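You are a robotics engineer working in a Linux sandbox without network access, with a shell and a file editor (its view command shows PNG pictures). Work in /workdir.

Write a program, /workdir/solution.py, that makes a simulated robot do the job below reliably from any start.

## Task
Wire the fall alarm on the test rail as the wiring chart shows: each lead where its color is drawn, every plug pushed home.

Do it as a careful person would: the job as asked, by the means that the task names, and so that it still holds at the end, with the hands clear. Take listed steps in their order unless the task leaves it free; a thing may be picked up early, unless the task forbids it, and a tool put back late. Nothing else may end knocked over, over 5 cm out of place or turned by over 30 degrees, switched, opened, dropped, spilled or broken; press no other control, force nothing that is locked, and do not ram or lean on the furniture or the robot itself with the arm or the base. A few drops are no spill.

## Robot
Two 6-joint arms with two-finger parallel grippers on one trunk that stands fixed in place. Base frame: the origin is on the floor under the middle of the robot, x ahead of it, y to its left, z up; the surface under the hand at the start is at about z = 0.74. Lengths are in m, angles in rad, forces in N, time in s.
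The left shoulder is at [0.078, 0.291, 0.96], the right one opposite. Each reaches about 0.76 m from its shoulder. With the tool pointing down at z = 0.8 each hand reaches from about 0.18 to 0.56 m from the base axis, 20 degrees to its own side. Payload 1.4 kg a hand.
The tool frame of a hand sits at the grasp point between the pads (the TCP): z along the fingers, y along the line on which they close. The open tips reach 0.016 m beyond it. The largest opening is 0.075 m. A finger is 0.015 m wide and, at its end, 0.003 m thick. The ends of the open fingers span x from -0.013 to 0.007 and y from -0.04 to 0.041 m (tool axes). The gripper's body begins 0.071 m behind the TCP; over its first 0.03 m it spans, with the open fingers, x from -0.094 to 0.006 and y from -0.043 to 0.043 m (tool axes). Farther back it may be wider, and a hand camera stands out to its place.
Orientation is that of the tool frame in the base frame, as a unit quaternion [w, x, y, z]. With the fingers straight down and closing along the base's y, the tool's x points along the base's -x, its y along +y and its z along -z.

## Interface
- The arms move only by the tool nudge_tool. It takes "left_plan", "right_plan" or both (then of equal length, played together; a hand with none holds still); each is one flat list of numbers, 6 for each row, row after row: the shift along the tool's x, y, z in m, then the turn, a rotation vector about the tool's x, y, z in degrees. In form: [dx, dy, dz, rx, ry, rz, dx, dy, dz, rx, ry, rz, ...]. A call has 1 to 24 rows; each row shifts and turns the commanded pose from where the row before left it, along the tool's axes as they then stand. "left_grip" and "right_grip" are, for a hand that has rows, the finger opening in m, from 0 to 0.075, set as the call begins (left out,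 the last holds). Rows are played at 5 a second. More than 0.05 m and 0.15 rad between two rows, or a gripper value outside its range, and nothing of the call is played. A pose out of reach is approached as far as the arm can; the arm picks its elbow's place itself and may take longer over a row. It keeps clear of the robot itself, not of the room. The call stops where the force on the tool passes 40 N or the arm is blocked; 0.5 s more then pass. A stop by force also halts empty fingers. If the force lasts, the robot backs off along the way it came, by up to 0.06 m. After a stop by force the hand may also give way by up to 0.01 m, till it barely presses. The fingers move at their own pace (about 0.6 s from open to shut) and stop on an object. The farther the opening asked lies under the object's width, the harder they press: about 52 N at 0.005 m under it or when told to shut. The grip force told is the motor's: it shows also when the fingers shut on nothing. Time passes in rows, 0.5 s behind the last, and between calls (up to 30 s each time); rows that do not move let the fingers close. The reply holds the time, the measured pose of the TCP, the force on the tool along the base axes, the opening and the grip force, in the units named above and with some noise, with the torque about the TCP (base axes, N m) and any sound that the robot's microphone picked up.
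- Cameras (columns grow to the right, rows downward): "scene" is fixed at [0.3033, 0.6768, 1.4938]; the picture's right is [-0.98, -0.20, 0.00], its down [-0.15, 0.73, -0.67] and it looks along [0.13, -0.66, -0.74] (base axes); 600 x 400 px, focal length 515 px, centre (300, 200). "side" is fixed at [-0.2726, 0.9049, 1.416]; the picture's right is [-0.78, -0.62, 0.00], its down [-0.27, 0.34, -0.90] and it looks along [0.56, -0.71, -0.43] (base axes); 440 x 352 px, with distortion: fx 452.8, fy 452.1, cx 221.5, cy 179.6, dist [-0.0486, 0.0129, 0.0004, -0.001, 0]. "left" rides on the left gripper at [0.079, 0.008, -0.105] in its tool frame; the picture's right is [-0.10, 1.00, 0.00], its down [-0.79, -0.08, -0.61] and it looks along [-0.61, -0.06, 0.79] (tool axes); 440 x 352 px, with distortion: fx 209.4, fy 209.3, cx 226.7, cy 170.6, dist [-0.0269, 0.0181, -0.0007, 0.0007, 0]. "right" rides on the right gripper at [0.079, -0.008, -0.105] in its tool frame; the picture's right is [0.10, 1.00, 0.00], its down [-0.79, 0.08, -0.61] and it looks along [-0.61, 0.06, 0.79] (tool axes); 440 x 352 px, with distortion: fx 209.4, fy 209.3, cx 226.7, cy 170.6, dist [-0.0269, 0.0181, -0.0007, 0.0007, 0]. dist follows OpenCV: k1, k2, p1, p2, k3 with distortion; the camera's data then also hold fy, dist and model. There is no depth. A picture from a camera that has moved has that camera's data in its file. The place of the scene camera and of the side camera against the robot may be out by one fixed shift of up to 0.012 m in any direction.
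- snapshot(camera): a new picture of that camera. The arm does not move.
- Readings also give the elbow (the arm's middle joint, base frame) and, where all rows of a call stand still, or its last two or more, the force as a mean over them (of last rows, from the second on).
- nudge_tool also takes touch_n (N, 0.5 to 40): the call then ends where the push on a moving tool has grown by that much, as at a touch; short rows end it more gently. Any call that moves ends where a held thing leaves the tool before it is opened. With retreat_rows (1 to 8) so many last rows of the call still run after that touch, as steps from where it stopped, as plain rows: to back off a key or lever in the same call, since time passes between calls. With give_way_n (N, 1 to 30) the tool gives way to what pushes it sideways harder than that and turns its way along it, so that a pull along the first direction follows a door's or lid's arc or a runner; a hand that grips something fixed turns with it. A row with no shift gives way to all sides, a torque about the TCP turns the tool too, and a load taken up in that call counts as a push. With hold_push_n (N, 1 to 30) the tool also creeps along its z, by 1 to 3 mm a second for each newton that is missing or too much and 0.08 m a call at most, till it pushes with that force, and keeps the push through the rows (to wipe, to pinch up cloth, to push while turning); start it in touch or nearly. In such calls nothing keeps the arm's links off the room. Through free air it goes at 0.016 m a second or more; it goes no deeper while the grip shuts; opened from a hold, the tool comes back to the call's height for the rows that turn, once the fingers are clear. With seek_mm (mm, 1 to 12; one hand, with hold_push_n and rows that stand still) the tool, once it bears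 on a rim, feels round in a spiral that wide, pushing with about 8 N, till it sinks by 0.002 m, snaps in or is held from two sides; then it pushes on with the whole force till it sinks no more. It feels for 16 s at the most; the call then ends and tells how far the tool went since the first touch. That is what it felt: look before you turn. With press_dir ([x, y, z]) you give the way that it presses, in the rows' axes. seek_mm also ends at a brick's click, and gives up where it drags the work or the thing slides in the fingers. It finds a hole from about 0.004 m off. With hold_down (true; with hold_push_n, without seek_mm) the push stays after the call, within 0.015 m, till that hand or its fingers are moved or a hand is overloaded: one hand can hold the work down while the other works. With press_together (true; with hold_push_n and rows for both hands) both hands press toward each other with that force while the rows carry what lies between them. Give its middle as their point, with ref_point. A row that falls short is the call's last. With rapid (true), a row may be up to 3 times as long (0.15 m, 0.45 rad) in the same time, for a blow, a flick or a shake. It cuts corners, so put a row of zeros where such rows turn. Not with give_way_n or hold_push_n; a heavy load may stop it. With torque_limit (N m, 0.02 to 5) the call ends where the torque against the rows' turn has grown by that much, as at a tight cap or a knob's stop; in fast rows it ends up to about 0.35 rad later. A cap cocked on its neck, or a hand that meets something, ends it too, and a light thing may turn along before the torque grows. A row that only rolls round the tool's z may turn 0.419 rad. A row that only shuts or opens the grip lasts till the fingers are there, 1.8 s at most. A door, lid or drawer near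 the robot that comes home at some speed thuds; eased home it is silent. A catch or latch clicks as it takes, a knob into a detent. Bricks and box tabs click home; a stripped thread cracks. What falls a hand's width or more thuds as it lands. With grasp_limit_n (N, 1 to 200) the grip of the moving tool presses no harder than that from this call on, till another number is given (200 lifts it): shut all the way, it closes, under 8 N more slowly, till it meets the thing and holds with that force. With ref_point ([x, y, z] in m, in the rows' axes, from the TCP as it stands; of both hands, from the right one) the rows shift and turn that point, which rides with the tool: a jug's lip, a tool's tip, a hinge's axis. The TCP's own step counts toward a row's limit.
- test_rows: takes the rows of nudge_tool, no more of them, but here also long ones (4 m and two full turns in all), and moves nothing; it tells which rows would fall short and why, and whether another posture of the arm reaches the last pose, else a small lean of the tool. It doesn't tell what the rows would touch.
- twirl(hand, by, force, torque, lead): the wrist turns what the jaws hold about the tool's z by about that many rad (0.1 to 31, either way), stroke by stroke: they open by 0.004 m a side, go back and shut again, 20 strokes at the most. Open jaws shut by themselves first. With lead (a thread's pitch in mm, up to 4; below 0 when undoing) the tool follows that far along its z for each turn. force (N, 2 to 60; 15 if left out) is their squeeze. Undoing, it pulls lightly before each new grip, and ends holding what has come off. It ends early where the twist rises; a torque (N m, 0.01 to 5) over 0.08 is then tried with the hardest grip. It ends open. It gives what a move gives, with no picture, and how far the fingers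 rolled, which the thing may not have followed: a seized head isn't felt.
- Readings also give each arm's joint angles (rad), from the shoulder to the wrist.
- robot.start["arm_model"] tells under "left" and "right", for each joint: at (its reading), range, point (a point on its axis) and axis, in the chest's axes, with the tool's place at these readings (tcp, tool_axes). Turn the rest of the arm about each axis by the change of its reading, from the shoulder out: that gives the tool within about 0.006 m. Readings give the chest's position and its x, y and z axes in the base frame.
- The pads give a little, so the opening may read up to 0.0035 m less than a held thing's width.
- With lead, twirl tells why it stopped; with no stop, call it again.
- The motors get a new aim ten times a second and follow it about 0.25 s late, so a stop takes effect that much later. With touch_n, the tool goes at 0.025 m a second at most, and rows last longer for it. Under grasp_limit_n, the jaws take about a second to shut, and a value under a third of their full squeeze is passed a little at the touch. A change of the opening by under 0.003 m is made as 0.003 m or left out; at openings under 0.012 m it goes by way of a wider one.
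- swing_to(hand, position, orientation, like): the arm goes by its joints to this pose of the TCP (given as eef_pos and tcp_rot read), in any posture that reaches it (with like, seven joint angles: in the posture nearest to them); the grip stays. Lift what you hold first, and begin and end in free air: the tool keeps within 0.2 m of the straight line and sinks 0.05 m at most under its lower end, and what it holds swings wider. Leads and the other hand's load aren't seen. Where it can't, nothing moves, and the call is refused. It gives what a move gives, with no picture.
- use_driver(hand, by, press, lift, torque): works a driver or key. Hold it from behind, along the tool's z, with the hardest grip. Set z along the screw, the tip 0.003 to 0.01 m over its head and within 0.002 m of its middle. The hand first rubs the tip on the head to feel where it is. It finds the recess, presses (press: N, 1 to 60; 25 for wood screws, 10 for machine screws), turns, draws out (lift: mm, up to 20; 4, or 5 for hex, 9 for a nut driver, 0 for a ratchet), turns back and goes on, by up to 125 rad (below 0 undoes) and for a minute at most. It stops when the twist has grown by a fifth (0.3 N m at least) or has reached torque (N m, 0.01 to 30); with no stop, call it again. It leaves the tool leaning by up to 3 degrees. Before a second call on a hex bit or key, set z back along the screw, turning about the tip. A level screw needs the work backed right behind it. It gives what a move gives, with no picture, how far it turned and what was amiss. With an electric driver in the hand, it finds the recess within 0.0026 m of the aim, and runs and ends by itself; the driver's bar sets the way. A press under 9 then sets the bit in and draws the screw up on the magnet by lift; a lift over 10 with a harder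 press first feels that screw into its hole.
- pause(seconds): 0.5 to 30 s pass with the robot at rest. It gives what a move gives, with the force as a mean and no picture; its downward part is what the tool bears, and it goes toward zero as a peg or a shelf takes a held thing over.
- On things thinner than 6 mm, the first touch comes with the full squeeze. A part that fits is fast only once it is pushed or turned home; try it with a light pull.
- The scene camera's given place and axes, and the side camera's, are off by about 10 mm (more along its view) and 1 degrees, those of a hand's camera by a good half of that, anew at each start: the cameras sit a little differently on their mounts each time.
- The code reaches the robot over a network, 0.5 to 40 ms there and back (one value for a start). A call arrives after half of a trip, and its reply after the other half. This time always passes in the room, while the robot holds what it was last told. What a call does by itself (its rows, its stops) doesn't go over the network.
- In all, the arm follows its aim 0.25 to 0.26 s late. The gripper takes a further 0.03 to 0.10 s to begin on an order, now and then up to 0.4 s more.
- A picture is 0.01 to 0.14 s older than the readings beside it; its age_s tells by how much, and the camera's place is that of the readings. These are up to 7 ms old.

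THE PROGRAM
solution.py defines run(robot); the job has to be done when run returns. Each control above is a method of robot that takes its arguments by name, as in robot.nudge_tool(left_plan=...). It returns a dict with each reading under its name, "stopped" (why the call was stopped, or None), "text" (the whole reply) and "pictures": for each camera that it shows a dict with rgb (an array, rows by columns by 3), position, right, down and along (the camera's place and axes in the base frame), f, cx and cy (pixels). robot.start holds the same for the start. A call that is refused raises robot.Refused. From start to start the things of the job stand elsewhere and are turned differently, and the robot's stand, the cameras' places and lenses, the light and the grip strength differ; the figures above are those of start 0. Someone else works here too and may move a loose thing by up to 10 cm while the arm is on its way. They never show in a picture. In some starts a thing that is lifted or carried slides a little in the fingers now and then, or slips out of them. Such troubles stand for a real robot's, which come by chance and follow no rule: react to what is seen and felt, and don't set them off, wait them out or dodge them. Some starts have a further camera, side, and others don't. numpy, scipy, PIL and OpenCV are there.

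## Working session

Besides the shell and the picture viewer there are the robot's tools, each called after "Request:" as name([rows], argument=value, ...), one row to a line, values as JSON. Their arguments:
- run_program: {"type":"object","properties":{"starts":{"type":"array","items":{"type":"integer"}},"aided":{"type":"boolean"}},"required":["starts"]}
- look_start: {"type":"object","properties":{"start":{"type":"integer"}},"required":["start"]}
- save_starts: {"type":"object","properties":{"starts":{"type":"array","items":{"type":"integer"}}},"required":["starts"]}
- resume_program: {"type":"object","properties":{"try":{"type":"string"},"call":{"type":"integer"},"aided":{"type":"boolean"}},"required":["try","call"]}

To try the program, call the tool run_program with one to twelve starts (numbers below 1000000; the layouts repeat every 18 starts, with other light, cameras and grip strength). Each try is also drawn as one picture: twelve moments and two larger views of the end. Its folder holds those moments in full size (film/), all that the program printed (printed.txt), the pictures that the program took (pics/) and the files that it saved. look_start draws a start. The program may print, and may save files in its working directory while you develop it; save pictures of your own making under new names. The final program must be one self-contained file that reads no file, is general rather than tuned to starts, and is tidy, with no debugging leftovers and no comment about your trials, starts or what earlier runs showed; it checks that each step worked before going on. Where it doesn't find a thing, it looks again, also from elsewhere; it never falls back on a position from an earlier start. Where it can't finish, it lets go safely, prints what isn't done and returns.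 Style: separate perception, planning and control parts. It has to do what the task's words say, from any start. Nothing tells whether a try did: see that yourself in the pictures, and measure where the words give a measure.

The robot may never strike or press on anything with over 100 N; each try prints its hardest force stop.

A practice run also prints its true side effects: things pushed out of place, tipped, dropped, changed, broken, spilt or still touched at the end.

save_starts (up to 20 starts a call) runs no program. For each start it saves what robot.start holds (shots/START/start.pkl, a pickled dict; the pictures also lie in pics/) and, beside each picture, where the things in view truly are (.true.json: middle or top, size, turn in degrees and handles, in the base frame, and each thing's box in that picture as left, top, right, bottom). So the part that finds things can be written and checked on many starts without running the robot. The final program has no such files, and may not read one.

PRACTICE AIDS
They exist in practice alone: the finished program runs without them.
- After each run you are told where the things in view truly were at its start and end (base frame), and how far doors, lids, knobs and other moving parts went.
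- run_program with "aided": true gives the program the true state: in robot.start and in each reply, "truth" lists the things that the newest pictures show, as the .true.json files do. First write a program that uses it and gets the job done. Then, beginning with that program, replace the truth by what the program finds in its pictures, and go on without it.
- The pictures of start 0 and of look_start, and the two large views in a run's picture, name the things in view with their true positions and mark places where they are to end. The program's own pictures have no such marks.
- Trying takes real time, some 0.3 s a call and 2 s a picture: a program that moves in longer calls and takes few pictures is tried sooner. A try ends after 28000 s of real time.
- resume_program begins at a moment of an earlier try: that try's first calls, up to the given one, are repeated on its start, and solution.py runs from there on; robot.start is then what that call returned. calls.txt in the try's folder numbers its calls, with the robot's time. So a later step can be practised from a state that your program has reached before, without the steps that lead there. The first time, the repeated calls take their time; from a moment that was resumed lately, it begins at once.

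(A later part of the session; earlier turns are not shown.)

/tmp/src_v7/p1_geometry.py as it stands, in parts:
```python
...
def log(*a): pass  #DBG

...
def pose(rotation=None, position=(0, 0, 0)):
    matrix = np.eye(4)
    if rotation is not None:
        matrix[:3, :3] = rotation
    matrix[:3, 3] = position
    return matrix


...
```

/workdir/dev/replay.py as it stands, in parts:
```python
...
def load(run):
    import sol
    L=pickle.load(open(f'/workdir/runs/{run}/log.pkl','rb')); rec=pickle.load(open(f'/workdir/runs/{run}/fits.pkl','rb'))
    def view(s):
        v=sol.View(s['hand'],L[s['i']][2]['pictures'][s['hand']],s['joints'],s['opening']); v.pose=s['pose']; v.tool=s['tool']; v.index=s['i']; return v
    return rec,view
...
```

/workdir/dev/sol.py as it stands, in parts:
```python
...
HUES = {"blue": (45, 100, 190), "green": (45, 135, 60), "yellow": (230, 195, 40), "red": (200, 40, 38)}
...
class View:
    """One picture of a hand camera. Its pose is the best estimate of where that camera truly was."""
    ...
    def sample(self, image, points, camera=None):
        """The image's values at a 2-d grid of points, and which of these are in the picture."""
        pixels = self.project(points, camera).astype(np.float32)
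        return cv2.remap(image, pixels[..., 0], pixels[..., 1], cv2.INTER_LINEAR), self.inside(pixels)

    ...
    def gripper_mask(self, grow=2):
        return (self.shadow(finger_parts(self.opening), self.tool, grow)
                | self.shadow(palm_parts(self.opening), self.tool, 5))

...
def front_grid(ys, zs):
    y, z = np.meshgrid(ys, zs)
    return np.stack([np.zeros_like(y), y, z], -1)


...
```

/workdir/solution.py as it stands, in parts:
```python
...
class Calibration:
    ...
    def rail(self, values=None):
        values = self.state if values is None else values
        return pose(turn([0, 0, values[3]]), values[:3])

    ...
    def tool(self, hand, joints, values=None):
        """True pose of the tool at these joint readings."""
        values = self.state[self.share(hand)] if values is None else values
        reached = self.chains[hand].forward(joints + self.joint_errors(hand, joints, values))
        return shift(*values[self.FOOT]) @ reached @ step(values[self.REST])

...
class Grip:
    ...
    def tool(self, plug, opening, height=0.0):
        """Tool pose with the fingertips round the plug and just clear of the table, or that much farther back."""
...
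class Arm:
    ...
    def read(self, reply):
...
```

View /workdir/v/m.png

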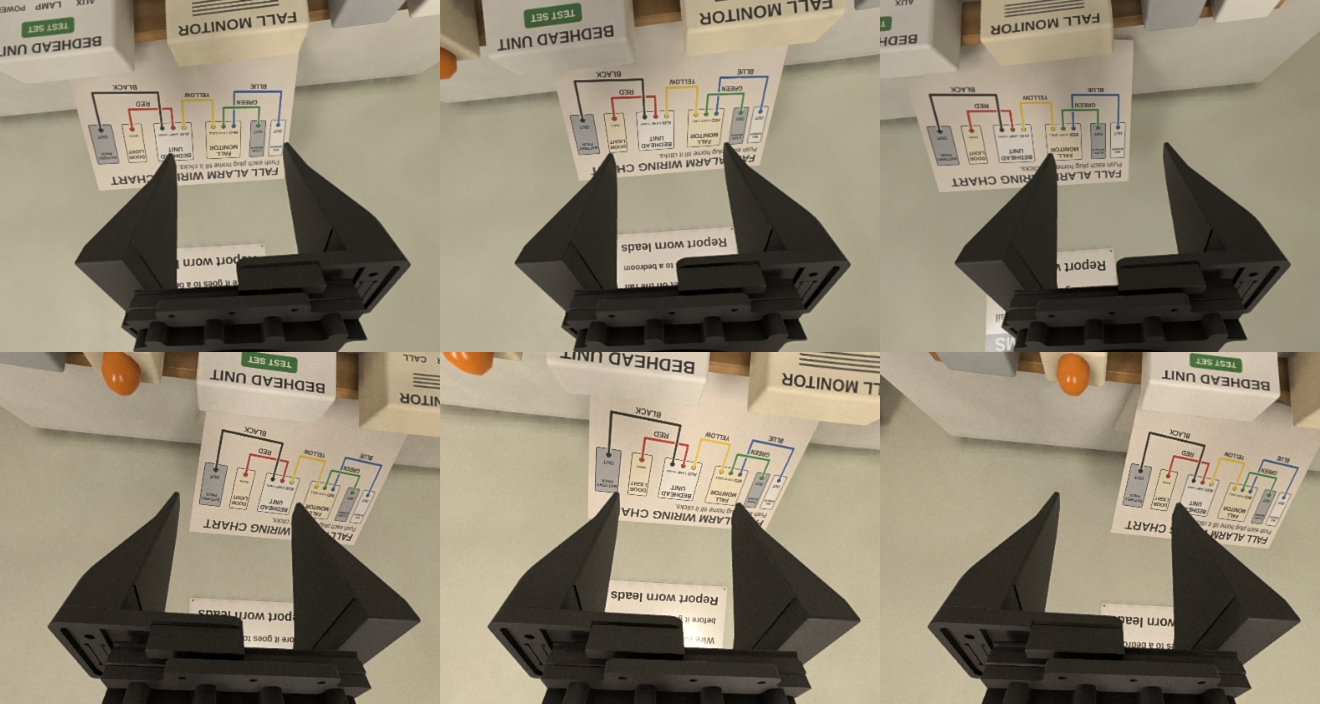

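View /workdir/runs/024_start87/pics/000_scene.png

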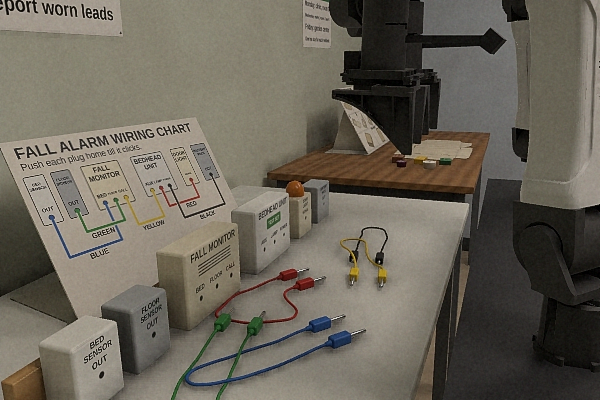

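```bash
cd /workdir && cat dev/replay.py dev/rec.py; sed -n 1,200p src/p2_perception.py
```

```text
"""replay a logged run through its own solution.py; gives the fits made (kept in runs/X/fits.pkl)"""
import sys,pickle,types,numpy as np
sys.path.insert(0,'/workdir/dev')
def replay(run):
    L=pickle.load(open(f'/workdir/runs/{run}/log.pkl','rb'))
    src=open(f'/workdir/runs/{run}/solution.py').read().split('# ---- dev only')[0]
    m=types.ModuleType('old'); sys.modules['old']=m; exec(src,m.__dict__)
    class R:
        start=L[0][2]; Refused=RuntimeError; i=0
        def __getattr__(s,name):
            def f(**kw):
                R.i+=1; assert L[R.i][0]==name,(R.i,name); return L[R.i][2]
            return f
    rec=[]
    def snap(v): return dict(hand=v.hand,i=v.index,joints=v.joints,opening=v.opening,pose=v.pose.copy(),tool=v.tool.copy(),marks=len(v.marks))
    pic=m.Arm.picture
    def picture(s): v=pic(s); v.index=R.i; return v
    m.Arm.picture=picture
    def hook(cls,name,f):
        old=getattr(cls,name)
        def g(s,*a,**k): return f(old,s,*a,**k)
        setattr(cls,name,g)
    ctx={}
    def join(old,s,plug,socket,*a): ctx.update(join=R.i,socket=socket,colour=plug.colour,target=plug.pose.copy()); return old(s,plug,socket,*a)
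    hook(m.Job,'join',join)
    def look(old,s,*a,**k):
        v=old(s,*a,**k); held=s.held
        rec.append(dict(kind='look',view=snap(v),held=None if held is None else held.pose.copy(),rail=s.calibration.rail(),seated=dict(s.bench.seated),lying=[(p.colour,p.pose.copy()) for p in s.bench.lying],**ctx)); return v
    hook(m.Worker,'look',look)
    if hasattr(m,'fit_edges'):
        fe=m.fit_edges
        def fit_edges(views,plug,*a,**k):
            p=fe(views,plug,*a,**k); rec[-1].setdefault('fits',[]).append((plug.pose.copy(),p.pose.copy(),p.misfit,[snap(v) for v in (views if isinstance(views,list) else [views])])); return p
        m.fit_edges=fit_edges
    if hasattr(m,'fit_resting'):
        fr=m.fit_resting
        def fit_resting(views,plug):
            p=fr(views,plug); rec[-1]['rest']=(plug.pose.copy(),p.pose.copy(),p.misfit,[snap(v) for v in views]); return p
        m.fit_resting=fit_resting
    if hasattr(m,'measure_seated'):
        ms=m.measure_seated
        def measure_seated(view,colour,home,*a):
            g=ms(view,colour,home,*a); rec[-1].setdefault('seat',[]).append((colour,home.copy(),g)); return g
        m.measure_seated=measure_seated
    try: m.run(R())
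    except (IndexError,AssertionError) as e: print('replay ended',R.i,repr(e))
    pickle.dump(rec,open(f'/workdir/runs/{run}/fits.pkl','wb'))
def load(run):
    import sol
    L=pickle.load(open(f'/workdir/runs/{run}/log.pkl','rb')); rec=pickle.load(open(f'/workdir/runs/{run}/fits.pkl','rb'))
    def view(s):
        v=sol.View(s['hand'],L[s['i']][2]['pictures'][s['hand']],s['joints'],s['opening']); v.pose=s['pose']; v.tool=s['tool']; v.index=s['i']; return v
    return rec,view
def crop(v,frames,centre=None,size=(110,100),z=3,text='',colour=None):
    import sol,cv2
    c=v.project(frames[0][:3,3]) if centre is None else centre
    o=np.round(c-np.array(size)/2).astype(int); M=np.array([[z,0,-o[0]*z+(z-1)/2],[0,z,-o[1]*z+(z-1)/2]],float)
    im=cv2.warpAffine(np.clip(v.rgb,0,255).astype(np.uint8),M,(size[0]*z,size[1]*z),flags=cv2.INTER_CUBIC)
    for F,col in zip(frames,((255,0,255),(0,255,255),(255,255,255))):
        for part in sol.plug_parts()[:1]+([sol.pin_part(colour)] if colour else []):
            px=v.project(sol.place(F,part))@M[:,:2].T+M[:,2]
            cv2.polylines(im,[cv2.convexHull(np.round(px*8).astype(np.int32))],True,col,1,cv2.LINE_AA,3)
    im=np.ascontiguousarray(im[::-1,::-1]); cv2.putText(im,text,(2,12),0,0.45,(255,255,255),1); return im
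def sheet(ims,cols=4,out='/workdir/v/m.png'):
    import cv2
    ims=ims+[np.zeros_like(ims[0])]*(-len(ims)%cols)
    cv2.imwrite(out,np.vstack([np.hstack(ims[i:i+cols]) for i in range(0,len(ims),cols)])[...,::-1])
if __name__=='__main__':
    for r in sys.argv[1:]: replay(r)
"""dev only: wraps the robot and logs every call (pictures stay in pics/ too)."""
import pickle, time, numpy as np
class Rec:
    def __init__(s,robot):
        s._r=robot; s.start=robot.start; s.Refused=robot.Refused; s.log=[('start',{},robot.start)]
    def __getattr__(s,name):
        f=getattr(s._r,name)
        def g(**kw):
            r=f(**kw); s.log.append((name,kw,r)); return r
        return g
    def save(s): pickle.dump(s.log,open('log.pkl','wb'))


# ======================================================================================
# Perception
# ======================================================================================

class View:
    """One picture of a hand camera. Its pose is the best estimate of where that camera truly was."""

    def __init__(self, hand, picture, joints, opening):
        self.hand, self.joints, self.opening = hand, joints, opening
        self.rgb = np.asarray(picture["rgb"], np.float32)
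        self.grey = np.ascontiguousarray(self.rgb[..., 1])
        self.read_pose = pose(squared_up([picture[k] for k in ("right", "down", "along")]), picture["position"])
        self.focal = np.array([picture["f"], picture.get("fy", picture["f"])], float)
        self.centre = np.array([picture["cx"], picture["cy"]], float) - 0.5
        self.bend = np.array(picture.get("dist", np.zeros(5)), float)
        self.size = np.array(self.grey.shape[::-1])
        self.pose = self.read_pose
        self.tool = None
        self.hidden = None      # mask of what the hand and the seated plugs hide
        self.marks = {}
        self.covers = {}

    def project(self, points, camera=None):
        """Pixels of points; those beside or behind the camera land far outside the picture."""
        camera = self.pose if camera is None else camera
        local = (np.asarray(points) - camera[:3, 3]) @ camera[:3, :3]
        x, y = np.moveaxis(local[..., :2] / np.maximum(local[..., 2:], 1e-3), -1, 0)
        square = np.minimum(x * x + y * y, 2.5)
        k1, k2, p1, p2, k3 = self.bend
        gain = 1 + square * (k1 + square * (k2 + square * k3))
        skew = 2 * np.clip(x * y, -2, 2)
        bent = np.stack([x * gain + p1 * skew + p2 * (square + 2 * np.minimum(x * x, 2.5)),
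                         y * gain + p2 * skew + p1 * (square + 2 * np.minimum(y * y, 2.5))], -1)
        return bent * self.focal + self.centre

    def inside(self, pixels, border=1):
        return ((pixels >= border) & (pixels <= self.size - 1 - border)).all(-1)

    def sample(self, image, points, camera=None):
        """The image's values at a 2-d grid of points, and which of these are in the picture."""
        pixels = self.project(points, camera).astype(np.float32)
        return cv2.remap(image, pixels[..., 0], pixels[..., 1], cv2.INTER_LINEAR), self.inside(pixels)

    def shadow(self, parts, frame, grow=0):
        """Mask of the pixels that convex solids, given in a frame, cover."""
        mask = np.zeros(self.grey.shape, np.uint8)
        for part in parts:
            outline = cv2.convexHull(np.round(self.project(place(frame, part)) * 8).astype(np.int32))
            cv2.fillConvexPoly(mask, outline, 1, shift=3)
        return (cv2.dilate(mask, disc(grow)) if grow else mask) > 0

    def gripper_mask(self, grow=2):
        return (self.shadow(finger_parts(self.opening), self.tool, grow)
                | self.shadow(palm_parts(self.opening), self.tool, 5))

    def coverage(self, parts, frame, pixels, blur, camera=None):
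        """How much of each pixel convex solids cover, with soft edges."""
        outside = np.min([outline_distance(self.project(place(frame, part), camera), pixels)
                          for part in parts], axis=0)
        return 0.5 - 0.5 * np.tanh(outside / blur)

    def balanced(self):
        """The picture with the table's grey as 1 in all three colours."""
        if "balanced" not in self.covers:
            pixels = self.rgb[::3, ::3].reshape(-1, 3)
            light = pixels.mean(1)
            plain = pixels[(np.ptp(pixels, axis=1) < 0.3 * light) & (light > 0.6 * np.percentile(light, 90))]
            top = self.rgb[:self.size[1] // 2:3, ::3].reshape(-1, 3)
            tint = np.median(top / np.maximum(top.mean(1, keepdims=True), 1), axis=0)
            self.covers["balanced"] = self.rgb / (tint * np.median(plain.mean(1))).astype(np.float32)
        return self.covers["balanced"]

    def whiteness(self):
        """The least of the three colours: low on all plugs and leads, high on the table and the units."""
        if "whiteness" not in self.covers:
            self.covers["whiteness"] = self.balanced().min(2)
        return self.covers["whiteness"]

    def cover(self, colour):
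        """How much of each pixel a lead of this colour covers (0 to 1)."""
        if colour not in self.covers:
            self.covers[colour] = dark_cover(self.balanced()) if colour == "black" \
                else colour_cover(self.balanced(), HUES[colour])
        return self.covers[colour]

    def veiled(self, colour):
        """Mask of where a plug of this colour might be hidden, by other leads too."""
        if ("others", colour) not in self.covers:
            others = np.max([self.cover(other) for other in PIN_LENGTH if other != colour], axis=0)
            self.covers["others", colour] = (others > 0.5) & (self.cover(colour) < 0.5)
        return self.hidden | self.covers["others", colour]


def disc(radius):
    return cv2.getStructuringElement(cv2.MORPH_ELLIPSE, (2 * radius + 1,) * 2)


def outline_distance(points, pixels):
    """Signed distance of pixels from the convex outline of points; below zero inside."""
    outline = points[cv2.convexHull(points.astype(np.float32), returnPoints=False)[:, 0]]
    edges = np.roll(outline, -1, 0) - outline
    normals = edges[:, ::-1] * [1, -1] / np.maximum(np.hypot(*edges.T), 1e-9)[:, None]
    return (pixels @ normals.T - (outline * normals).sum(1)).max(1)


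def colour_cover(image, hue):
    hue = np.array(hue, np.float32) - np.mean(hue, dtype=np.float32)
    hue /= np.linalg.norm(hue)
    light = image.mean(2)
    chroma = image - light[..., None]
    strength = chroma @ hue
    match = strength / np.maximum(np.linalg.norm(chroma, axis=2), 1e-3)
    core = (match > 0.93) & (strength > 0.09) & (strength > 0.36 * light)
    full = cv2.dilate(strength * core, disc(2))
    cover = np.clip(strength / np.maximum(full, 1e-3), 0, 1) * (full > 0) * (match > 0.6)
    solid = cv2.morphologyEx((core | (cover > 0.5)).astype(np.uint8), cv2.MORPH_CLOSE, disc(1))
    return np.maximum(cover, cv2.erode(solid, disc(1))).astype(np.float32)


def dark_cover(image):
    light = image.max(2)
    core = (light < 0.45) & (np.ptp(image, axis=2) < 0.09)
    darkest = cv2.erode(np.where(core, light, 9).astype(np.float32), disc(2))
    ground = np.maximum(cv2.dilate(light, disc(3)), 0.6)
    cover = np.clip((ground - light) / np.maximum(ground - darkest, 0.1), 0, 1) * (darkest < 9)
    cover *= np.ptp(image, axis=2) < 0.14
    solid = cv2.morphologyEx((core | (cover > 0.5)).astype(np.uint8), cv2.MORPH_CLOSE, disc(1))
    return np.maximum(cover, cv2.erode(solid, disc(1))).astype(np.float32)


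def pixels_of(mask):
    return np.argwhere(mask)[:, ::-1].astype(float)


# ---- the rail ------------------------------------------------------------------------

def front_grid(ys, zs):
    y, z = np.meshgrid(ys, zs)
    return np.stack([np.zeros_like(y), y, z], -1)


def rail_pattern(ys, zs):
    """What the units' fronts look like: above zero on the marks, below zero between them."""
    _, y, z = np.moveaxis(front_grid(ys, zs), -1, 0)
    pattern, front = np.zeros(y.shape, np.float32), np.zeros(y.shape, bool)
    for middle, width, top in UNITS:
        front |= (abs(y - middle) < width / 2 - 0.005) & (z < top - 0.004)
    for index, (mark_y, mark_z, half_width, half_height) in enumerate(MARKS):
        weight = 3 if index < len(SOCKET_Y) else 1 if half_height < 0.006 else 0.5
        pattern[(abs(y - mark_y) < half_width) & (abs(z - mark_z) < half_height)] = weight
    return cv2.GaussianBlur((pattern - pattern[front].mean()) * front, (0, 0), 0.7)


def search_rail(view, camera, reach, depths, rolls, yaws):
    """The camera pose in the rail frame, near a guess, from which the fronts look most as they should."""
    cell = 0.002
    ys, zs = np.arange(0.41, -0.46, -cell), np.arange(0.085, -0.02, -cell)
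    pattern = rail_pattern(ys, zs)
    across, up = (np.array(reach) / cell).astype(int)
    grid = front_grid(ys[0] + cell * (across - np.arange(len(ys) + 2 * across)),
                      zs[0] + cell * (up - np.arange(len(zs) + 2 * up)))
    grey = cv2.GaussianBlur(view.grey, (0, 0), 0.6)
    pivot = shift(*place(camera, [0, 0, 0.13]))
    found = []
    for depth, roll, yaw in itertools.product(depths, rolls, yaws):
        guess = shift(depth, 0, 0) @ pivot @ spin(x=roll, z=yaw) @ inverse(pivot) @ camera
        image, seen = view.sample(grey, grid, guess)
        ground = cv2.morphologyEx(image, cv2.MORPH_CLOSE, np.ones((7, 7), np.uint8))
        dark = np.clip(1 - image / np.maximum(ground, 1), 0, 0.45) * (seen & (ground > 70))
        _, score, _, (column, row) = cv2.minMaxLoc(cv2.matchTemplate(dark, pattern, cv2.TM_CCORR))
        found.append((score, shift(0, (column - across) * cell, (row - up) * cell) @ guess))
    return max(found, key=lambda entry: entry[0])[1]


def measure_mark(view, camera, index, hidden):
    """Pixel of the middle of a mark near where it is expected, or None where it is not in plain sight."""
    y, z, half_width, half_height = MARKS[index]
    cell, socket = 0.0005, index < len(SOCKET_Y)
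    margin = (0.004, 0.004) if socket else (0.0035, 0.0018 if half_height < 0.006 else 0.0025)
    ys, zs = (np.arange(-n, n + 1) * cell for n in np.round(np.add((half_width, half_height), margin) / cell))
    middle = np.array([y, z])
    for _ in range(5):
        grid = front_grid(middle[0] + ys, middle[1] + zs)
        image, seen = view.sample(view.grey, grid, camera)
        rim = np.r_[image[0], image[-1], image[:, 0], image[:, -1]]
        ground = max(np.percentile(rim, 70), 1)
        dark = np.clip(0.9 - image / ground, 0, None)
        if not seen.all() or dark.sum() < 5:
            return None
        middle = middle + np.array([dark.sum(0) @ ys, dark.sum(1) @ zs]) / dark.sum()
    ink = dark.sum() * cell ** 2 / (4 * half_width * half_height)
    plain = np.percentile(rim, 2) > 0.75 * ground and not view.sample(hidden, grid, camera)[0].any()
    if plain and (0.2 if socket else 0.08) < ink < 0.7 and np.abs(middle - (y, z)).max() < 0.005:
        return view.project([0, *middle], camera)
    return None


def measure_marks(view, camera, hidden):
```

```bash
cd /workdir && sed -n 200,540p src/p2_perception.py
```

```text
def measure_marks(view, camera, hidden):
    hidden = hidden.astype(np.uint8)
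    points = np.c_[np.zeros(len(MARKS)), MARKS[:, :2]]
    sight = points - camera[:3, 3]
    ranges = np.linalg.norm(sight, axis=1)
    clear = view.inside(view.project(points, camera), 3) & (sight[:, 0] > 0.4 * ranges) & (ranges < 0.6)
    pixels = {index: measure_mark(view, camera, index, hidden) for index in np.flatnonzero(clear)}
    return {index: pixel for index, pixel in pixels.items() if pixel is not None}


def mark_errors(view, camera, marks):
    """How far the measured marks lie from where that camera would see them, in standard deviations."""
    indices = np.array(list(marks))
    socket = indices < len(SOCKET_Y)
    points = np.c_[np.where(socket, 0, PRINT_DEPTH), MARKS[indices, :2]]
    spread = np.where(socket[:, None], [0.12, 0.12], [0.6, 0.18])
    return ((view.project(points, camera) - np.array(list(marks.values()))) / spread).ravel()


class Calibration:
    """Where the rail stands and how the true hands differ from their readings.

    The state holds the rail's place and heading and, for each arm, the joints' offsets, their sag under
    the arm's weight, the camera's turn on its mount, the shift of the arm's foot, and a small rest that
    fades as the arm moves.
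    """

    OFFSETS, SAG, MOUNT, FOOT, REST = slice(4, 10), slice(10, 16), slice(16, 19), slice(19, 22), slice(22, 28)
    ARM_MEAN = np.r_[np.radians([0, -0.5, 0.4, 0, 0, 0, 0, 0.07, -0.06, 0.55, 0.6, 0.6, 0, -0.3, 0]), np.zeros(9)]
    REST_SPREAD = np.r_[[0.0007] * 3, np.radians([0.25] * 3)]
    ARM_SPREAD = np.r_[np.radians([0.5, 0.35, 0.5, 2.6, 1.6, 2.3, 0.01, 0.02, 0.02, 0.1, 0.15, 0.15, 0.3, 0.4, 0.3]),
                       0.003, 0.0025, 0.0025, REST_SPREAD]
    WRIST_LEVER = 0.244     # the readings put the fingertips nearly right, however far the wrist's pitch is off

    def __init__(self, start, chains):
        self.chains = chains
        self.state = np.r_[0.5, 0, TABLE_Z + SOCKET_HEIGHT, 0, self.ARM_MEAN, self.ARM_MEAN]
        root = np.diag(np.r_[0.1, 0.1, 0.0005, 0.07, self.ARM_SPREAD, self.ARM_SPREAD])
        self.read_mount, self.mount, self.last_joints = {}, {}, {}
        for hand in HANDS:
            share = self.share(hand)
            root[share[self.FOOT][0]] += self.WRIST_LEVER * root[share[self.OFFSETS][3]]
            view = View(hand, start["pictures"][hand], chains[hand].zero, WIDE_OPEN)
            tool = pose(quaternion_turn(start[f"{hand}_tcp_rot"]), start[f"{hand}_eef_pos"])
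            self.mount[hand] = self.read_mount[hand] = inverse(tool) @ view.read_pose
            self.last_joints[hand] = chains[hand].zero
        self.covariance = root @ root.T

    def share(self, hand):
        """Indices of the state that bear on this hand: the rail's, then the arm's."""
        count = len(self.ARM_SPREAD)
        return np.r_[0:4, 4 + count * HANDS.index(hand) + np.arange(count)]

    def rail(self, values=None):
        values = self.state if values is None else values
        return pose(turn([0, 0, values[3]]), values[:3])

    def joint_errors(self, hand, joints, values):
        return values[self.OFFSETS] + values[self.SAG] * self.chains[hand].weight_torques(joints)

    def true_joints(self, hand, joints):
        return joints + self.joint_errors(hand, joints, self.state[self.share(hand)])

    def tool(self, hand, joints, values=None):
        """True pose of the tool at these joint readings."""
        values = self.state[self.share(hand)] if values is None else values
        reached = self.chains[hand].forward(joints + self.joint_errors(hand, joints, values))
        return shift(*values[self.FOOT]) @ reached @ step(values[self.REST])

    def camera_in_tool(self, hand, values=None):
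        values = self.state[self.share(hand)] if values is None else values
        return shift(*FINGER_TIP) @ pose(turn(values[self.MOUNT])) @ shift(*-FINGER_TIP) @ self.mount[hand]

    def joints_for(self, hand, tool, near, margin=0.0):
        """Joint readings at which the tool truly has this pose, and whether the arm reaches it."""
        values, chain = self.state[self.share(hand)], self.chains[hand]
        goal = shift(*-values[self.FOOT]) @ tool @ inverse(step(values[self.REST]))
        joints, reached = chain.solve(goal, near + self.joint_errors(hand, near, values), min(margin, 0))
        joints = joints - self.joint_errors(hand, joints - values[self.OFFSETS], values)
        inside = np.clip(joints, chain.low + margin, chain.high - margin)
        return inside, reached and np.array_equal(inside, joints)

    def find_mount(self, views):
        """Set where the camera sits on its hand from the outline of the open fingers in some pictures."""
        view, hand = views[0], views[0].hand
        grey = np.sort([v.grey for v in views], axis=0)[-2]
        darkest, lightest = cv2.erode(grey, disc(3)), cv2.dilate(grey, disc(3))
        level = 1.7 * np.median(grey[-40:, view.size[0] // 3:-view.size[0] // 3])
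        cover = np.where(lightest - darkest > 45, (lightest - grey) / np.maximum(lightest - darkest, 1), grey < level)
        view.tool = np.eye(4)
        view.pose = self.read_mount[hand]
        parts, x = finger_parts(view.opening), np.zeros(3)
        tips = view.shadow([corners([-0.012, -0.06, -0.022], [0.012, 0.06, 0.028])], view.tool, 8)
        for blur, stride in ((6, 5), (2.5, 3), (0.9, 1)):
            pixels = pixels_of(tips)[::stride]
            seen = cv2.GaussianBlur(cover.astype(np.float32), (0, 0), max(0.8 * blur - 0.7, 0.01))[tips][::stride]
            x, _ = fit(lambda x: (view.coverage(parts, view.tool, pixels, blur, shift(*x) @ view.pose) - seen) / 0.2,
                       x, np.zeros(3), np.eye(3) * 0.006 ** 2)
        self.mount[hand] = shift(*x) @ self.read_mount[hand]

    def fade(self, hand, joints):
        kept = 0.8 * np.exp(-np.linalg.norm(joints - self.last_joints[hand]) / 0.4)
        rest = self.share(hand)[self.REST]
        self.state[rest] *= kept
        self.covariance[rest] *= kept
        self.covariance[:, rest] *= kept
        self.covariance[rest, rest] += (1 - kept ** 2) * self.REST_SPREAD ** 2
        self.last_joints[hand] = joints

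    def settle(self, view):
        """Give the view the pose that follows from its joint readings."""
        view.tool = self.tool(view.hand, view.joints)
        view.pose = view.tool @ self.camera_in_tool(view.hand)

    def locate(self, view, blockers=(), search=None):
        """Give the view its true pose and learn from the marks in it. Blockers: (parts, frame) of what hides marks."""
        hand, joints, share = view.hand, view.joints, self.share(view.hand)
        self.fade(hand, joints)
        mean, covariance = self.state[share], self.covariance[np.ix_(share, share)]

        def camera(values):
            return inverse(self.rail(values)) @ self.tool(hand, joints, values) @ self.camera_in_tool(hand, values)

        self.settle(view)
        hidden = view.gripper_mask(1)
        for parts, frame in blockers:
            hidden |= view.shadow(parts, frame, 1)
        guess, values, view.marks = camera(mean), mean, {}
        if search:
            guess = search_rail(view, guess, **search)
            values, _ = fit(lambda v: difference(guess, camera(v)) / 0.002, mean, mean, covariance, outlier=99)
        for _ in range(3):
            marks = measure_marks(view, guess, hidden)
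            if len(marks) < 3:
                return False
            values, narrowed = fit(lambda v: mark_errors(view, camera(v), marks), values, mean, covariance, 4)
            before, guess = guess, camera(values)
            if np.abs(mark_errors(view, guess, marks) - mark_errors(view, before, marks)).max() < 4:
                break
        if np.percentile(np.abs(mark_errors(view, guess, marks)), 75) > 2.5 or (search and len(marks) < 8):
            return False
        gain = self.covariance[:, share] @ np.linalg.inv(covariance)
        self.state = self.state + gain @ (values - mean)
        self.covariance = self.covariance - gain @ (covariance - narrowed) @ gain.T
        view.marks = marks
        self.settle(view)
        return True


# ---- the plugs -----------------------------------------------------------------------

@dataclass(eq=False)
class Plug:
    colour: str
    pose: np.ndarray
    misfit: float = 0.0     # share of the outline's area that the picture contradicts
    range: float = 0.0      # distance from the camera that saw it; a grazing view counts as a far one


def viewing_range(view, frame):
    sight = view.pose[:3, 3] - frame[:3, 3]
    return sight @ sight / max(sight[2], 0.01)


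def plug_coverage(view, colour, frame, pixels, blur):
    """How much of each pixel a plug's colour covers; a pin that points at the camera hides some of it."""
    drawn = view.coverage(plug_parts(), frame, pixels, blur)
    sight = place(inverse(frame), view.pose[:3, 3])
    if sight[0] > 0.4 * np.linalg.norm(sight):
        return drawn * (1 - view.coverage([pin_part(colour)], frame, pixels, blur))
    return drawn


def moved(frame, free, amounts):
    """A frame after a step in some of its six freedoms."""
    six = np.zeros(6)
    six[free] = amounts
    return frame @ step(six)


def fit_plug(views, plug, spread, blurs=(2.0, 0.9)):
    """Move a plug's shape onto its colour in the pictures; spread tells how far each of its six freedoms may go."""
    colour, free = plug.colour, np.flatnonzero(spread)
    masks, x = [view.veiled(colour) for view in views], np.zeros(len(free))
    for blur in blurs:
        areas = [view.shadow(plug_parts(), moved(plug.pose, free, x), int(2 * blur) + 1) for view in views]
        if all((area & ~mask).sum() < max(20, 0.4 * area.sum()) for area, mask in zip(areas, masks)):
            return Plug(colour, plug.pose, 9.0)
        pixels = [pixels_of(area & ~mask) for area, mask in zip(areas, masks)]
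        seen = [cv2.GaussianBlur(view.cover(colour), (0, 0), max(0.8 * blur - 0.7, 0.01))[area & ~mask]
                for view, area, mask in zip(views, areas, masks)]

        def drawn(x):
            frame = moved(plug.pose, free, x)
            return [plug_coverage(view, colour, frame, own, blur) for view, own in zip(views, pixels)]

        x, _ = fit(lambda x: (np.concatenate(drawn(x)) - np.concatenate(seen)) / 0.3,
                   x, np.zeros(len(free)), np.diag(np.asarray(spread)[free] ** 2), 5)
    misfit = max(((model - image) ** 2).sum() / max(model.sum(), 30) for model, image in zip(drawn(x), seen))
    frame = moved(plug.pose, free, x)
    return Plug(colour, frame, misfit, viewing_range(views[-1], frame))


LYING_Z = TABLE_Z + BODY_WIDTH / 2
TABLE_CELL = 0.002
TABLE_GRID = np.stack(np.meshgrid(np.arange(0.17, 0.58, TABLE_CELL), np.arange(-0.6, 0.6, TABLE_CELL), [LYING_Z],
                                  indexing="ij"), -1)[:, :, 0]


def find_lying_plugs(view, colour, rail):
    """The plugs of this colour that the view shows on the table in front of the rail."""
    cover, seen = view.sample(view.cover(colour) * ~view.hidden, TABLE_GRID)
    solid = (cover > 0.5) & seen & (place(inverse(rail), TABLE_GRID)[..., 0] < -0.002)
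    depth = cv2.distanceTransform(solid.astype(np.uint8), cv2.DIST_L2, 5) * TABLE_CELL
    depth = cv2.GaussianBlur(depth, (0, 0), 1.5)
    plugs = []
    for _ in range(5):
        cell = np.unravel_index(depth.argmax(), depth.shape)
        if depth[cell] < 0.004:
            break
        plug = fit_lying_plug(view, colour, TABLE_GRID[cell])
        depth[np.linalg.norm(TABLE_GRID - TABLE_GRID[cell], axis=-1) < 0.012] = 0
        if is_plausible(view, plug, rail) and all(distance(other.pose, plug.pose) > 0.012 for other in plugs):
            plugs.append(plug)
            covered = view.shadow(plug_parts(), plug.pose, 1).astype(np.uint8)
            depth[view.sample(covered, TABLE_GRID)[0] > 0] = 0
    return plugs


def is_plausible(view, plug, rail):
    """Whether a plug fits well, shows whole and lies before the units. A black one must have light table around it."""
    body = place(plug.pose, plug_parts()[0])
    if plug.misfit > 0.2 or not view.inside(view.project(body), 2).all():
        return False
    if plug.colour != "black":
        return place(inverse(rail), body)[:, 0].max() < 0.012
    inner, outer = (view.shadow(plug_parts(), plug.pose, grow) for grow in (2, 7))
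    around = outer & ~inner & ~view.hidden
    return (place(inverse(rail), body)[:, 0].max() < 0.001 and around.sum() > 20
            and np.percentile(view.balanced()[around].max(1), 25) > 0.5)


def fit_lying_plug(view, colour, position):
    """The best plug near a place on the table, whichever way it points."""
    flat = [0.01, 0.01, 0, 0, 0, 0.5]
    guesses = [shift(*position) @ spin(z=angle) for angle in range(0, 180, 20)]
    near = view.shadow([corners([-0.02, -0.02, -0.008], [0.02, 0.02, 0.008])], guesses[0]) & ~view.veiled(colour)
    pixels, seen = pixels_of(near), view.cover(colour)[near]
    if len(pixels) < 20:
        return Plug(colour, guesses[0], 9.0)
    guesses.sort(key=lambda g: ((view.coverage(plug_parts()[:1], g, pixels, 1.5) - seen) ** 2).sum())
    best = min((fit_plug([view], Plug(colour, guess), flat) for guess in guesses[:2]), key=lambda p: p.misfit)
    other = fit_plug([view], Plug(colour, best.pose @ spin(z=180)), flat, blurs=(0.9,))
    return max((best, other), key=lambda plug: tail_evidence(view, plug) - 5 * plug.misfit)


def tail_evidence(view, plug):
    """How much more of the lead's colour shows behind a plug than before it (-1 to 1)."""
    along = BODY_LENGTH / 2 + np.arange(0.004, 0.0161, 0.002)
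    veiled, shares = view.veiled(plug.colour).astype(np.uint8), []
    for side in (-1, 1):
        points = place(plug.pose, np.c_[side * along, 0 * along, 0 * along])[None]
        cover, seen = view.sample(view.cover(plug.colour), points)
        shares.append(np.where(seen & (view.sample(veiled, points)[0] == 0), cover, 0.5).mean())
    return shares[0] - shares[1]


GLARE, GLARE_SPREAD = 0.3, 0.17     # how many pixels the bright ground eats into a plug's outline


def outline_samples(view, frame):
    """Points along the outline of a plug's body (plug frame) and the outward direction of each in the picture."""
    body = plug_parts()[0]
    pixels = view.project(place(frame, body))
    hull = cv2.convexHull(pixels.astype(np.float32), returnPoints=False)[:, 0]
    starts, edges = body[hull], np.roll(body[hull], -1, 0) - body[hull]
    runs = np.roll(pixels[hull], -1, 0) - pixels[hull]
    lengths = np.maximum(np.hypot(*runs.T), 1e-9)
    ends = np.cumsum(lengths)
    along = np.arange(0, ends[-1], 1.0)
    index = np.searchsorted(ends, along, "right")
    share = 1 - (ends[index] - along) / lengths[index]
    return starts[index] + edges[index] * share[:, None], (runs[:, ::-1] * [1, -1] / lengths[:, None])[index]


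def find_edges(view, frame, hidden, reach):
    """Along a plug's outline: its points, their outward directions, the nearest edges, and how many points show."""
    points, normals = outline_samples(view, frame)
    offsets = np.arange(-reach - 1, reach + 1.01, 0.125)
    lines = (view.project(place(frame, points))[:, None] + normals[:, None] * offsets[:, None]).astype(np.float32)
    profiles = cv2.remap(view.whiteness(), lines[..., 0], lines[..., 1], cv2.INTER_CUBIC)
    covered = cv2.remap(hidden.astype(np.uint8), lines[..., 0], lines[..., 1], cv2.INTER_NEAREST) > 0
    covered |= ~view.inside(lines)
    rises = (profiles[:, 16:] - profiles[:, :-16]) * ~(covered[:, 16:] | covered[:, :-16])
    best = (rises * np.exp(-0.3 * (offsets[8:-8] / reach) ** 2)).argmax(1)
    rows, middle = np.arange(len(points)), len(offsets) // 2
    shown = ~covered[:, middle - 8:middle + 9].any(1)
    found = shown & (rises[rows, best] > 0.1) & (best > 0) & (best < rises.shape[1] - 1)
    return points[found], normals[found], lines[rows, best + 8][found], shown.sum()


def fit_edges(view, plug, spread, reaches=(5, 2.5, 1.5)):
    """Move a near plug's outline onto the edges in a picture; unlike colours, these show in shade and gloss."""
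    hidden, x = view.gripper_mask(0), np.zeros(7)
    for reach in reaches:
        points, normals, edges, shown = find_edges(view, plug.pose @ step(x[:6]), hidden, reach)
        if len(points) < 8:
            return Plug(plug.colour, plug.pose, 9.0)

        def errors(x):
            return ((view.project(place(plug.pose @ step(x[:6]), points)) - edges) * normals).sum(1) - GLARE - x[6]

        x, _ = fit(lambda x: errors(x) / 0.5, x, np.zeros(7), np.diag(np.r_[spread, GLARE_SPREAD] ** 2),
                   outlier=0.5 * reach)
    frame = plug.pose @ step(x[:6])
    return Plug(plug.colour, frame, 1 - (np.abs(errors(x)) < 0.8).sum() / shown, viewing_range(view, frame))


def refine(view, plug):
    """A plug's pose, corrected by a near view where that shows it well."""
    seen = fit_edges(view, plug, [0.0015, 0.003, 0.0015, 0.03, 0.02, 0.1])
    log("   lying", difference(plug.pose, seen.pose) * S, "misfit %.2f" % seen.misfit)  #DBG
    return seen if seen.misfit < 0.6 else plug


def fit_resting(views, plug):
    """A plug's pose from a view from above and one from its end. It lies flat, unless its lead clearly holds it up."""
    blurs = (4, 2, 0.9)
    flat = fit_plug(views, plug, [0.004, 0.003, 0.0005, 0, 0, 0.1], blurs)
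    free = fit_plug(views, plug, [0.004, 0.003, 0.005, 0.15, 0.2, 0.1], blurs)
    height = free.pose[2, 3] - LYING_Z
    log("   free", difference(plug.pose, free.pose) * S, "misfit %.2f flat %.2f" % (free.misfit, flat.misfit))  #DBG
    if height < 0.003 or (height < 0.009 and free.misfit > flat.misfit - 0.025):
        return flat
    steepest = (height - 0.002) / (BODY_LENGTH / 2)
    pitch = -np.arcsin(free.pose[2, 0])
    level = spin(y=np.degrees(np.clip(pitch, -steepest, steepest) - pitch))
    return Plug(plug.colour, shift(0, 0, -0.002) @ free.pose @ level, free.misfit)
```

```bash
cd /workdir && cat > /tmp/chartviews.py <<'E'
"""collect chart views (pose, rail) of all unaided/aided runs -> /tmp/charts.pkl"""
import sys,pickle,types,glob,os,numpy as np
sys.path.insert(0,'/workdir/dev')
out=pickle.load(open('/tmp/charts.pkl','rb')) if os.path.exists('/tmp/charts.pkl') else {}
class Stop(BaseException): pass
for d in sorted(glob.glob('/workdir/runs/0[12][0-9]_start*')):
    run=os.path.basename(d)
    if run in out or not os.path.exists(d+'/log.pkl') or int(run[:3]) not in (17,19,22,23,24,25,26): continue
    L=pickle.load(open(d+'/log.pkl','rb'))
    src=open(d+'/solution.py').read().split('# ---- dev only')[0]
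    m=types.ModuleType('old'); sys.modules['old']=m; exec(src,m.__dict__)
    class R:
        start=L[0][2]; Refused=RuntimeError; i=0
        def __getattr__(s,name):
            def f(**kw):
                R.i+=1; assert L[R.i][0]==name,(R.i,name); return L[R.i][2]
            return f
    got=[]; rc=m.read_chart
    def read_chart(v,rail):
        w=rc(v,rail); got.append(dict(hand=v.hand,pic=L[R.i][2]['pictures'][v.hand],joints=v.joints,opening=v.opening,pose=v.pose.copy(),tool=v.tool.copy(),rail=rail.copy(),w=w))
        if w: raise Stop
        return w
    m.read_chart=read_chart
    try: m.run(R())
    except Stop: pass
    except Exception as e: print(run,repr(e))
    out[run]=got; print(run,[bool(g['w']) for g in got],flush=True)
pickle.dump(out,open('/tmp/charts.pkl','wb'))
E
time python3 /tmp/chartviews.py; grep -n "HUES =\|CHART_SPACING =" -A2 src/p1_geometry.py
```

```text
017_start22 [True]
017_start23 [True]
017_start24 [True]
017_start25 [True]
017_start26 [True]
017_start27 [True]
019_start28 [False, True]
019_start29 [True]
019_start30 [True]
019_start31 [True]
019_start32 [True]
019_start33 [False, False, False, True]
019_start34 [True]
019_start35 [True]
022_start51 [False, False, False, True]
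022_start52 [True]
023_start63 [True]
023_start69 [False, False, False, True]
023_start70 [True]
024_start56 [True]
024_start57 [True]
024_start58 [True]
024_start61 [True]
024_start64 [False, False, False, True]
024_start65 [False, False, False, False, True]
024_start66 [True]
024_start67 [True]
024_start68 [False, False, True]
024_start71 [True]
Stopped: the wiring chart cannot be read
Not done: socket 1 has no plug; socket 2 has no plug; socket 3 has no plug; socket 4 has no plug; socket 5 has no plug; socket 6 has no plug; socket 7 has no plug; socket 8 has no plug; socket 9 has no plug; socket 10 has no plug
failures [] {} t=62
024_start87 [False, False, False, False, False, False]
024_start88 [True]
47:CHART_SPACING = np.array([0, 0.128, 0.277, 0.337, 0.398, 0.560, 0.620, 0.680, 0.842, 1])
48-
49-# Plug frame: origin in the middle of the body, x along the pin.
--
54:HUES = {"blue": (45, 100, 190), "green": (45, 135, 60), "yellow": (230, 195, 40), "red": (200, 40, 38)}
55-
56-# Sections of a finger in the tool frame: z, near x, far x, thickness.
real	2m34.398s
user	2m13.231s
sys	0m2.692s
```

```bash
cd /workdir && cat > /tmp/ch.py <<'E'
import sys,pickle,numpy as np,cv2,itertools
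sys.path.insert(0,'/workdir/dev'); import sol
from collections import Counter
sol.log=lambda *a:None
C=pickle.load(open('/tmp/charts.pkl','rb'))
def mk(g):
    v=sol.View(g['hand'],g['pic'],g['joints'],g['opening']); v.pose=g['pose']; v.tool=g['tool']; return v
def stages(view,rail):
    cell, colours = 0.001, list(sol.PIN_LENGTH)
    grid = sol.front_grid(np.arange(0.5, -0.5, -cell), np.arange(0.25, -0.05, -2 * cell)) + rail[:3, 3] + [0.24, 0, 0]
    image, seen = view.sample(view.rgb, grid); raw=image.copy()
    seen &= view.sample(view.gripper_mask(3).astype(np.uint8), grid)[0] == 0
    image = cv2.GaussianBlur(image, (0, 0), sigmaX=1.0, sigmaY=1.5)
    paper = cv2.morphologyEx(image, cv2.MORPH_CLOSE, np.ones((1, 17), np.uint8))
    ink = cv2.blur(1 - image / np.maximum(paper, 1), (5, 1))
    strength = np.linalg.norm(ink, axis=2)
    inks = np.array([1 - np.minimum(np.divide(sol.HUES.get(colour, (0, 0, 0)), 225), 1) for colour in colours])
    label = (ink @ (inks / np.linalg.norm(inks, axis=1, keepdims=True)).T).argmax(2)
    stroke = seen & (strength > 0.15) & (strength >= cv2.dilate(strength, np.ones((1, 15), np.uint8)))
    pal=np.array([sol.HUES.get(c,(0,0,0)) for c in colours])
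    lab=np.where(cv2.dilate(stroke.astype(np.uint8),np.ones((1,3),np.uint8))[...,None]>0,pal[label],255)
    return raw,lab,ink
if __name__=='__main__':
    rows=[]
    for run,k in (('024_start87',0),('024_start87',4),('024_start65',0),('024_start64',1),('023_start69',0),('024_start88',0)):
        g=C[run][k]; raw,lab,ink=stages(mk(g),g['rail'])
        rows.append(np.hstack([raw[:,150:850],lab[:,150:850]]))
    cv2.imwrite('/workdir/v/m.png',np.vstack(rows)[...,::-1].astype(np.uint8))
E
python3 /tmp/ch.py
```

```text
(no output)
```

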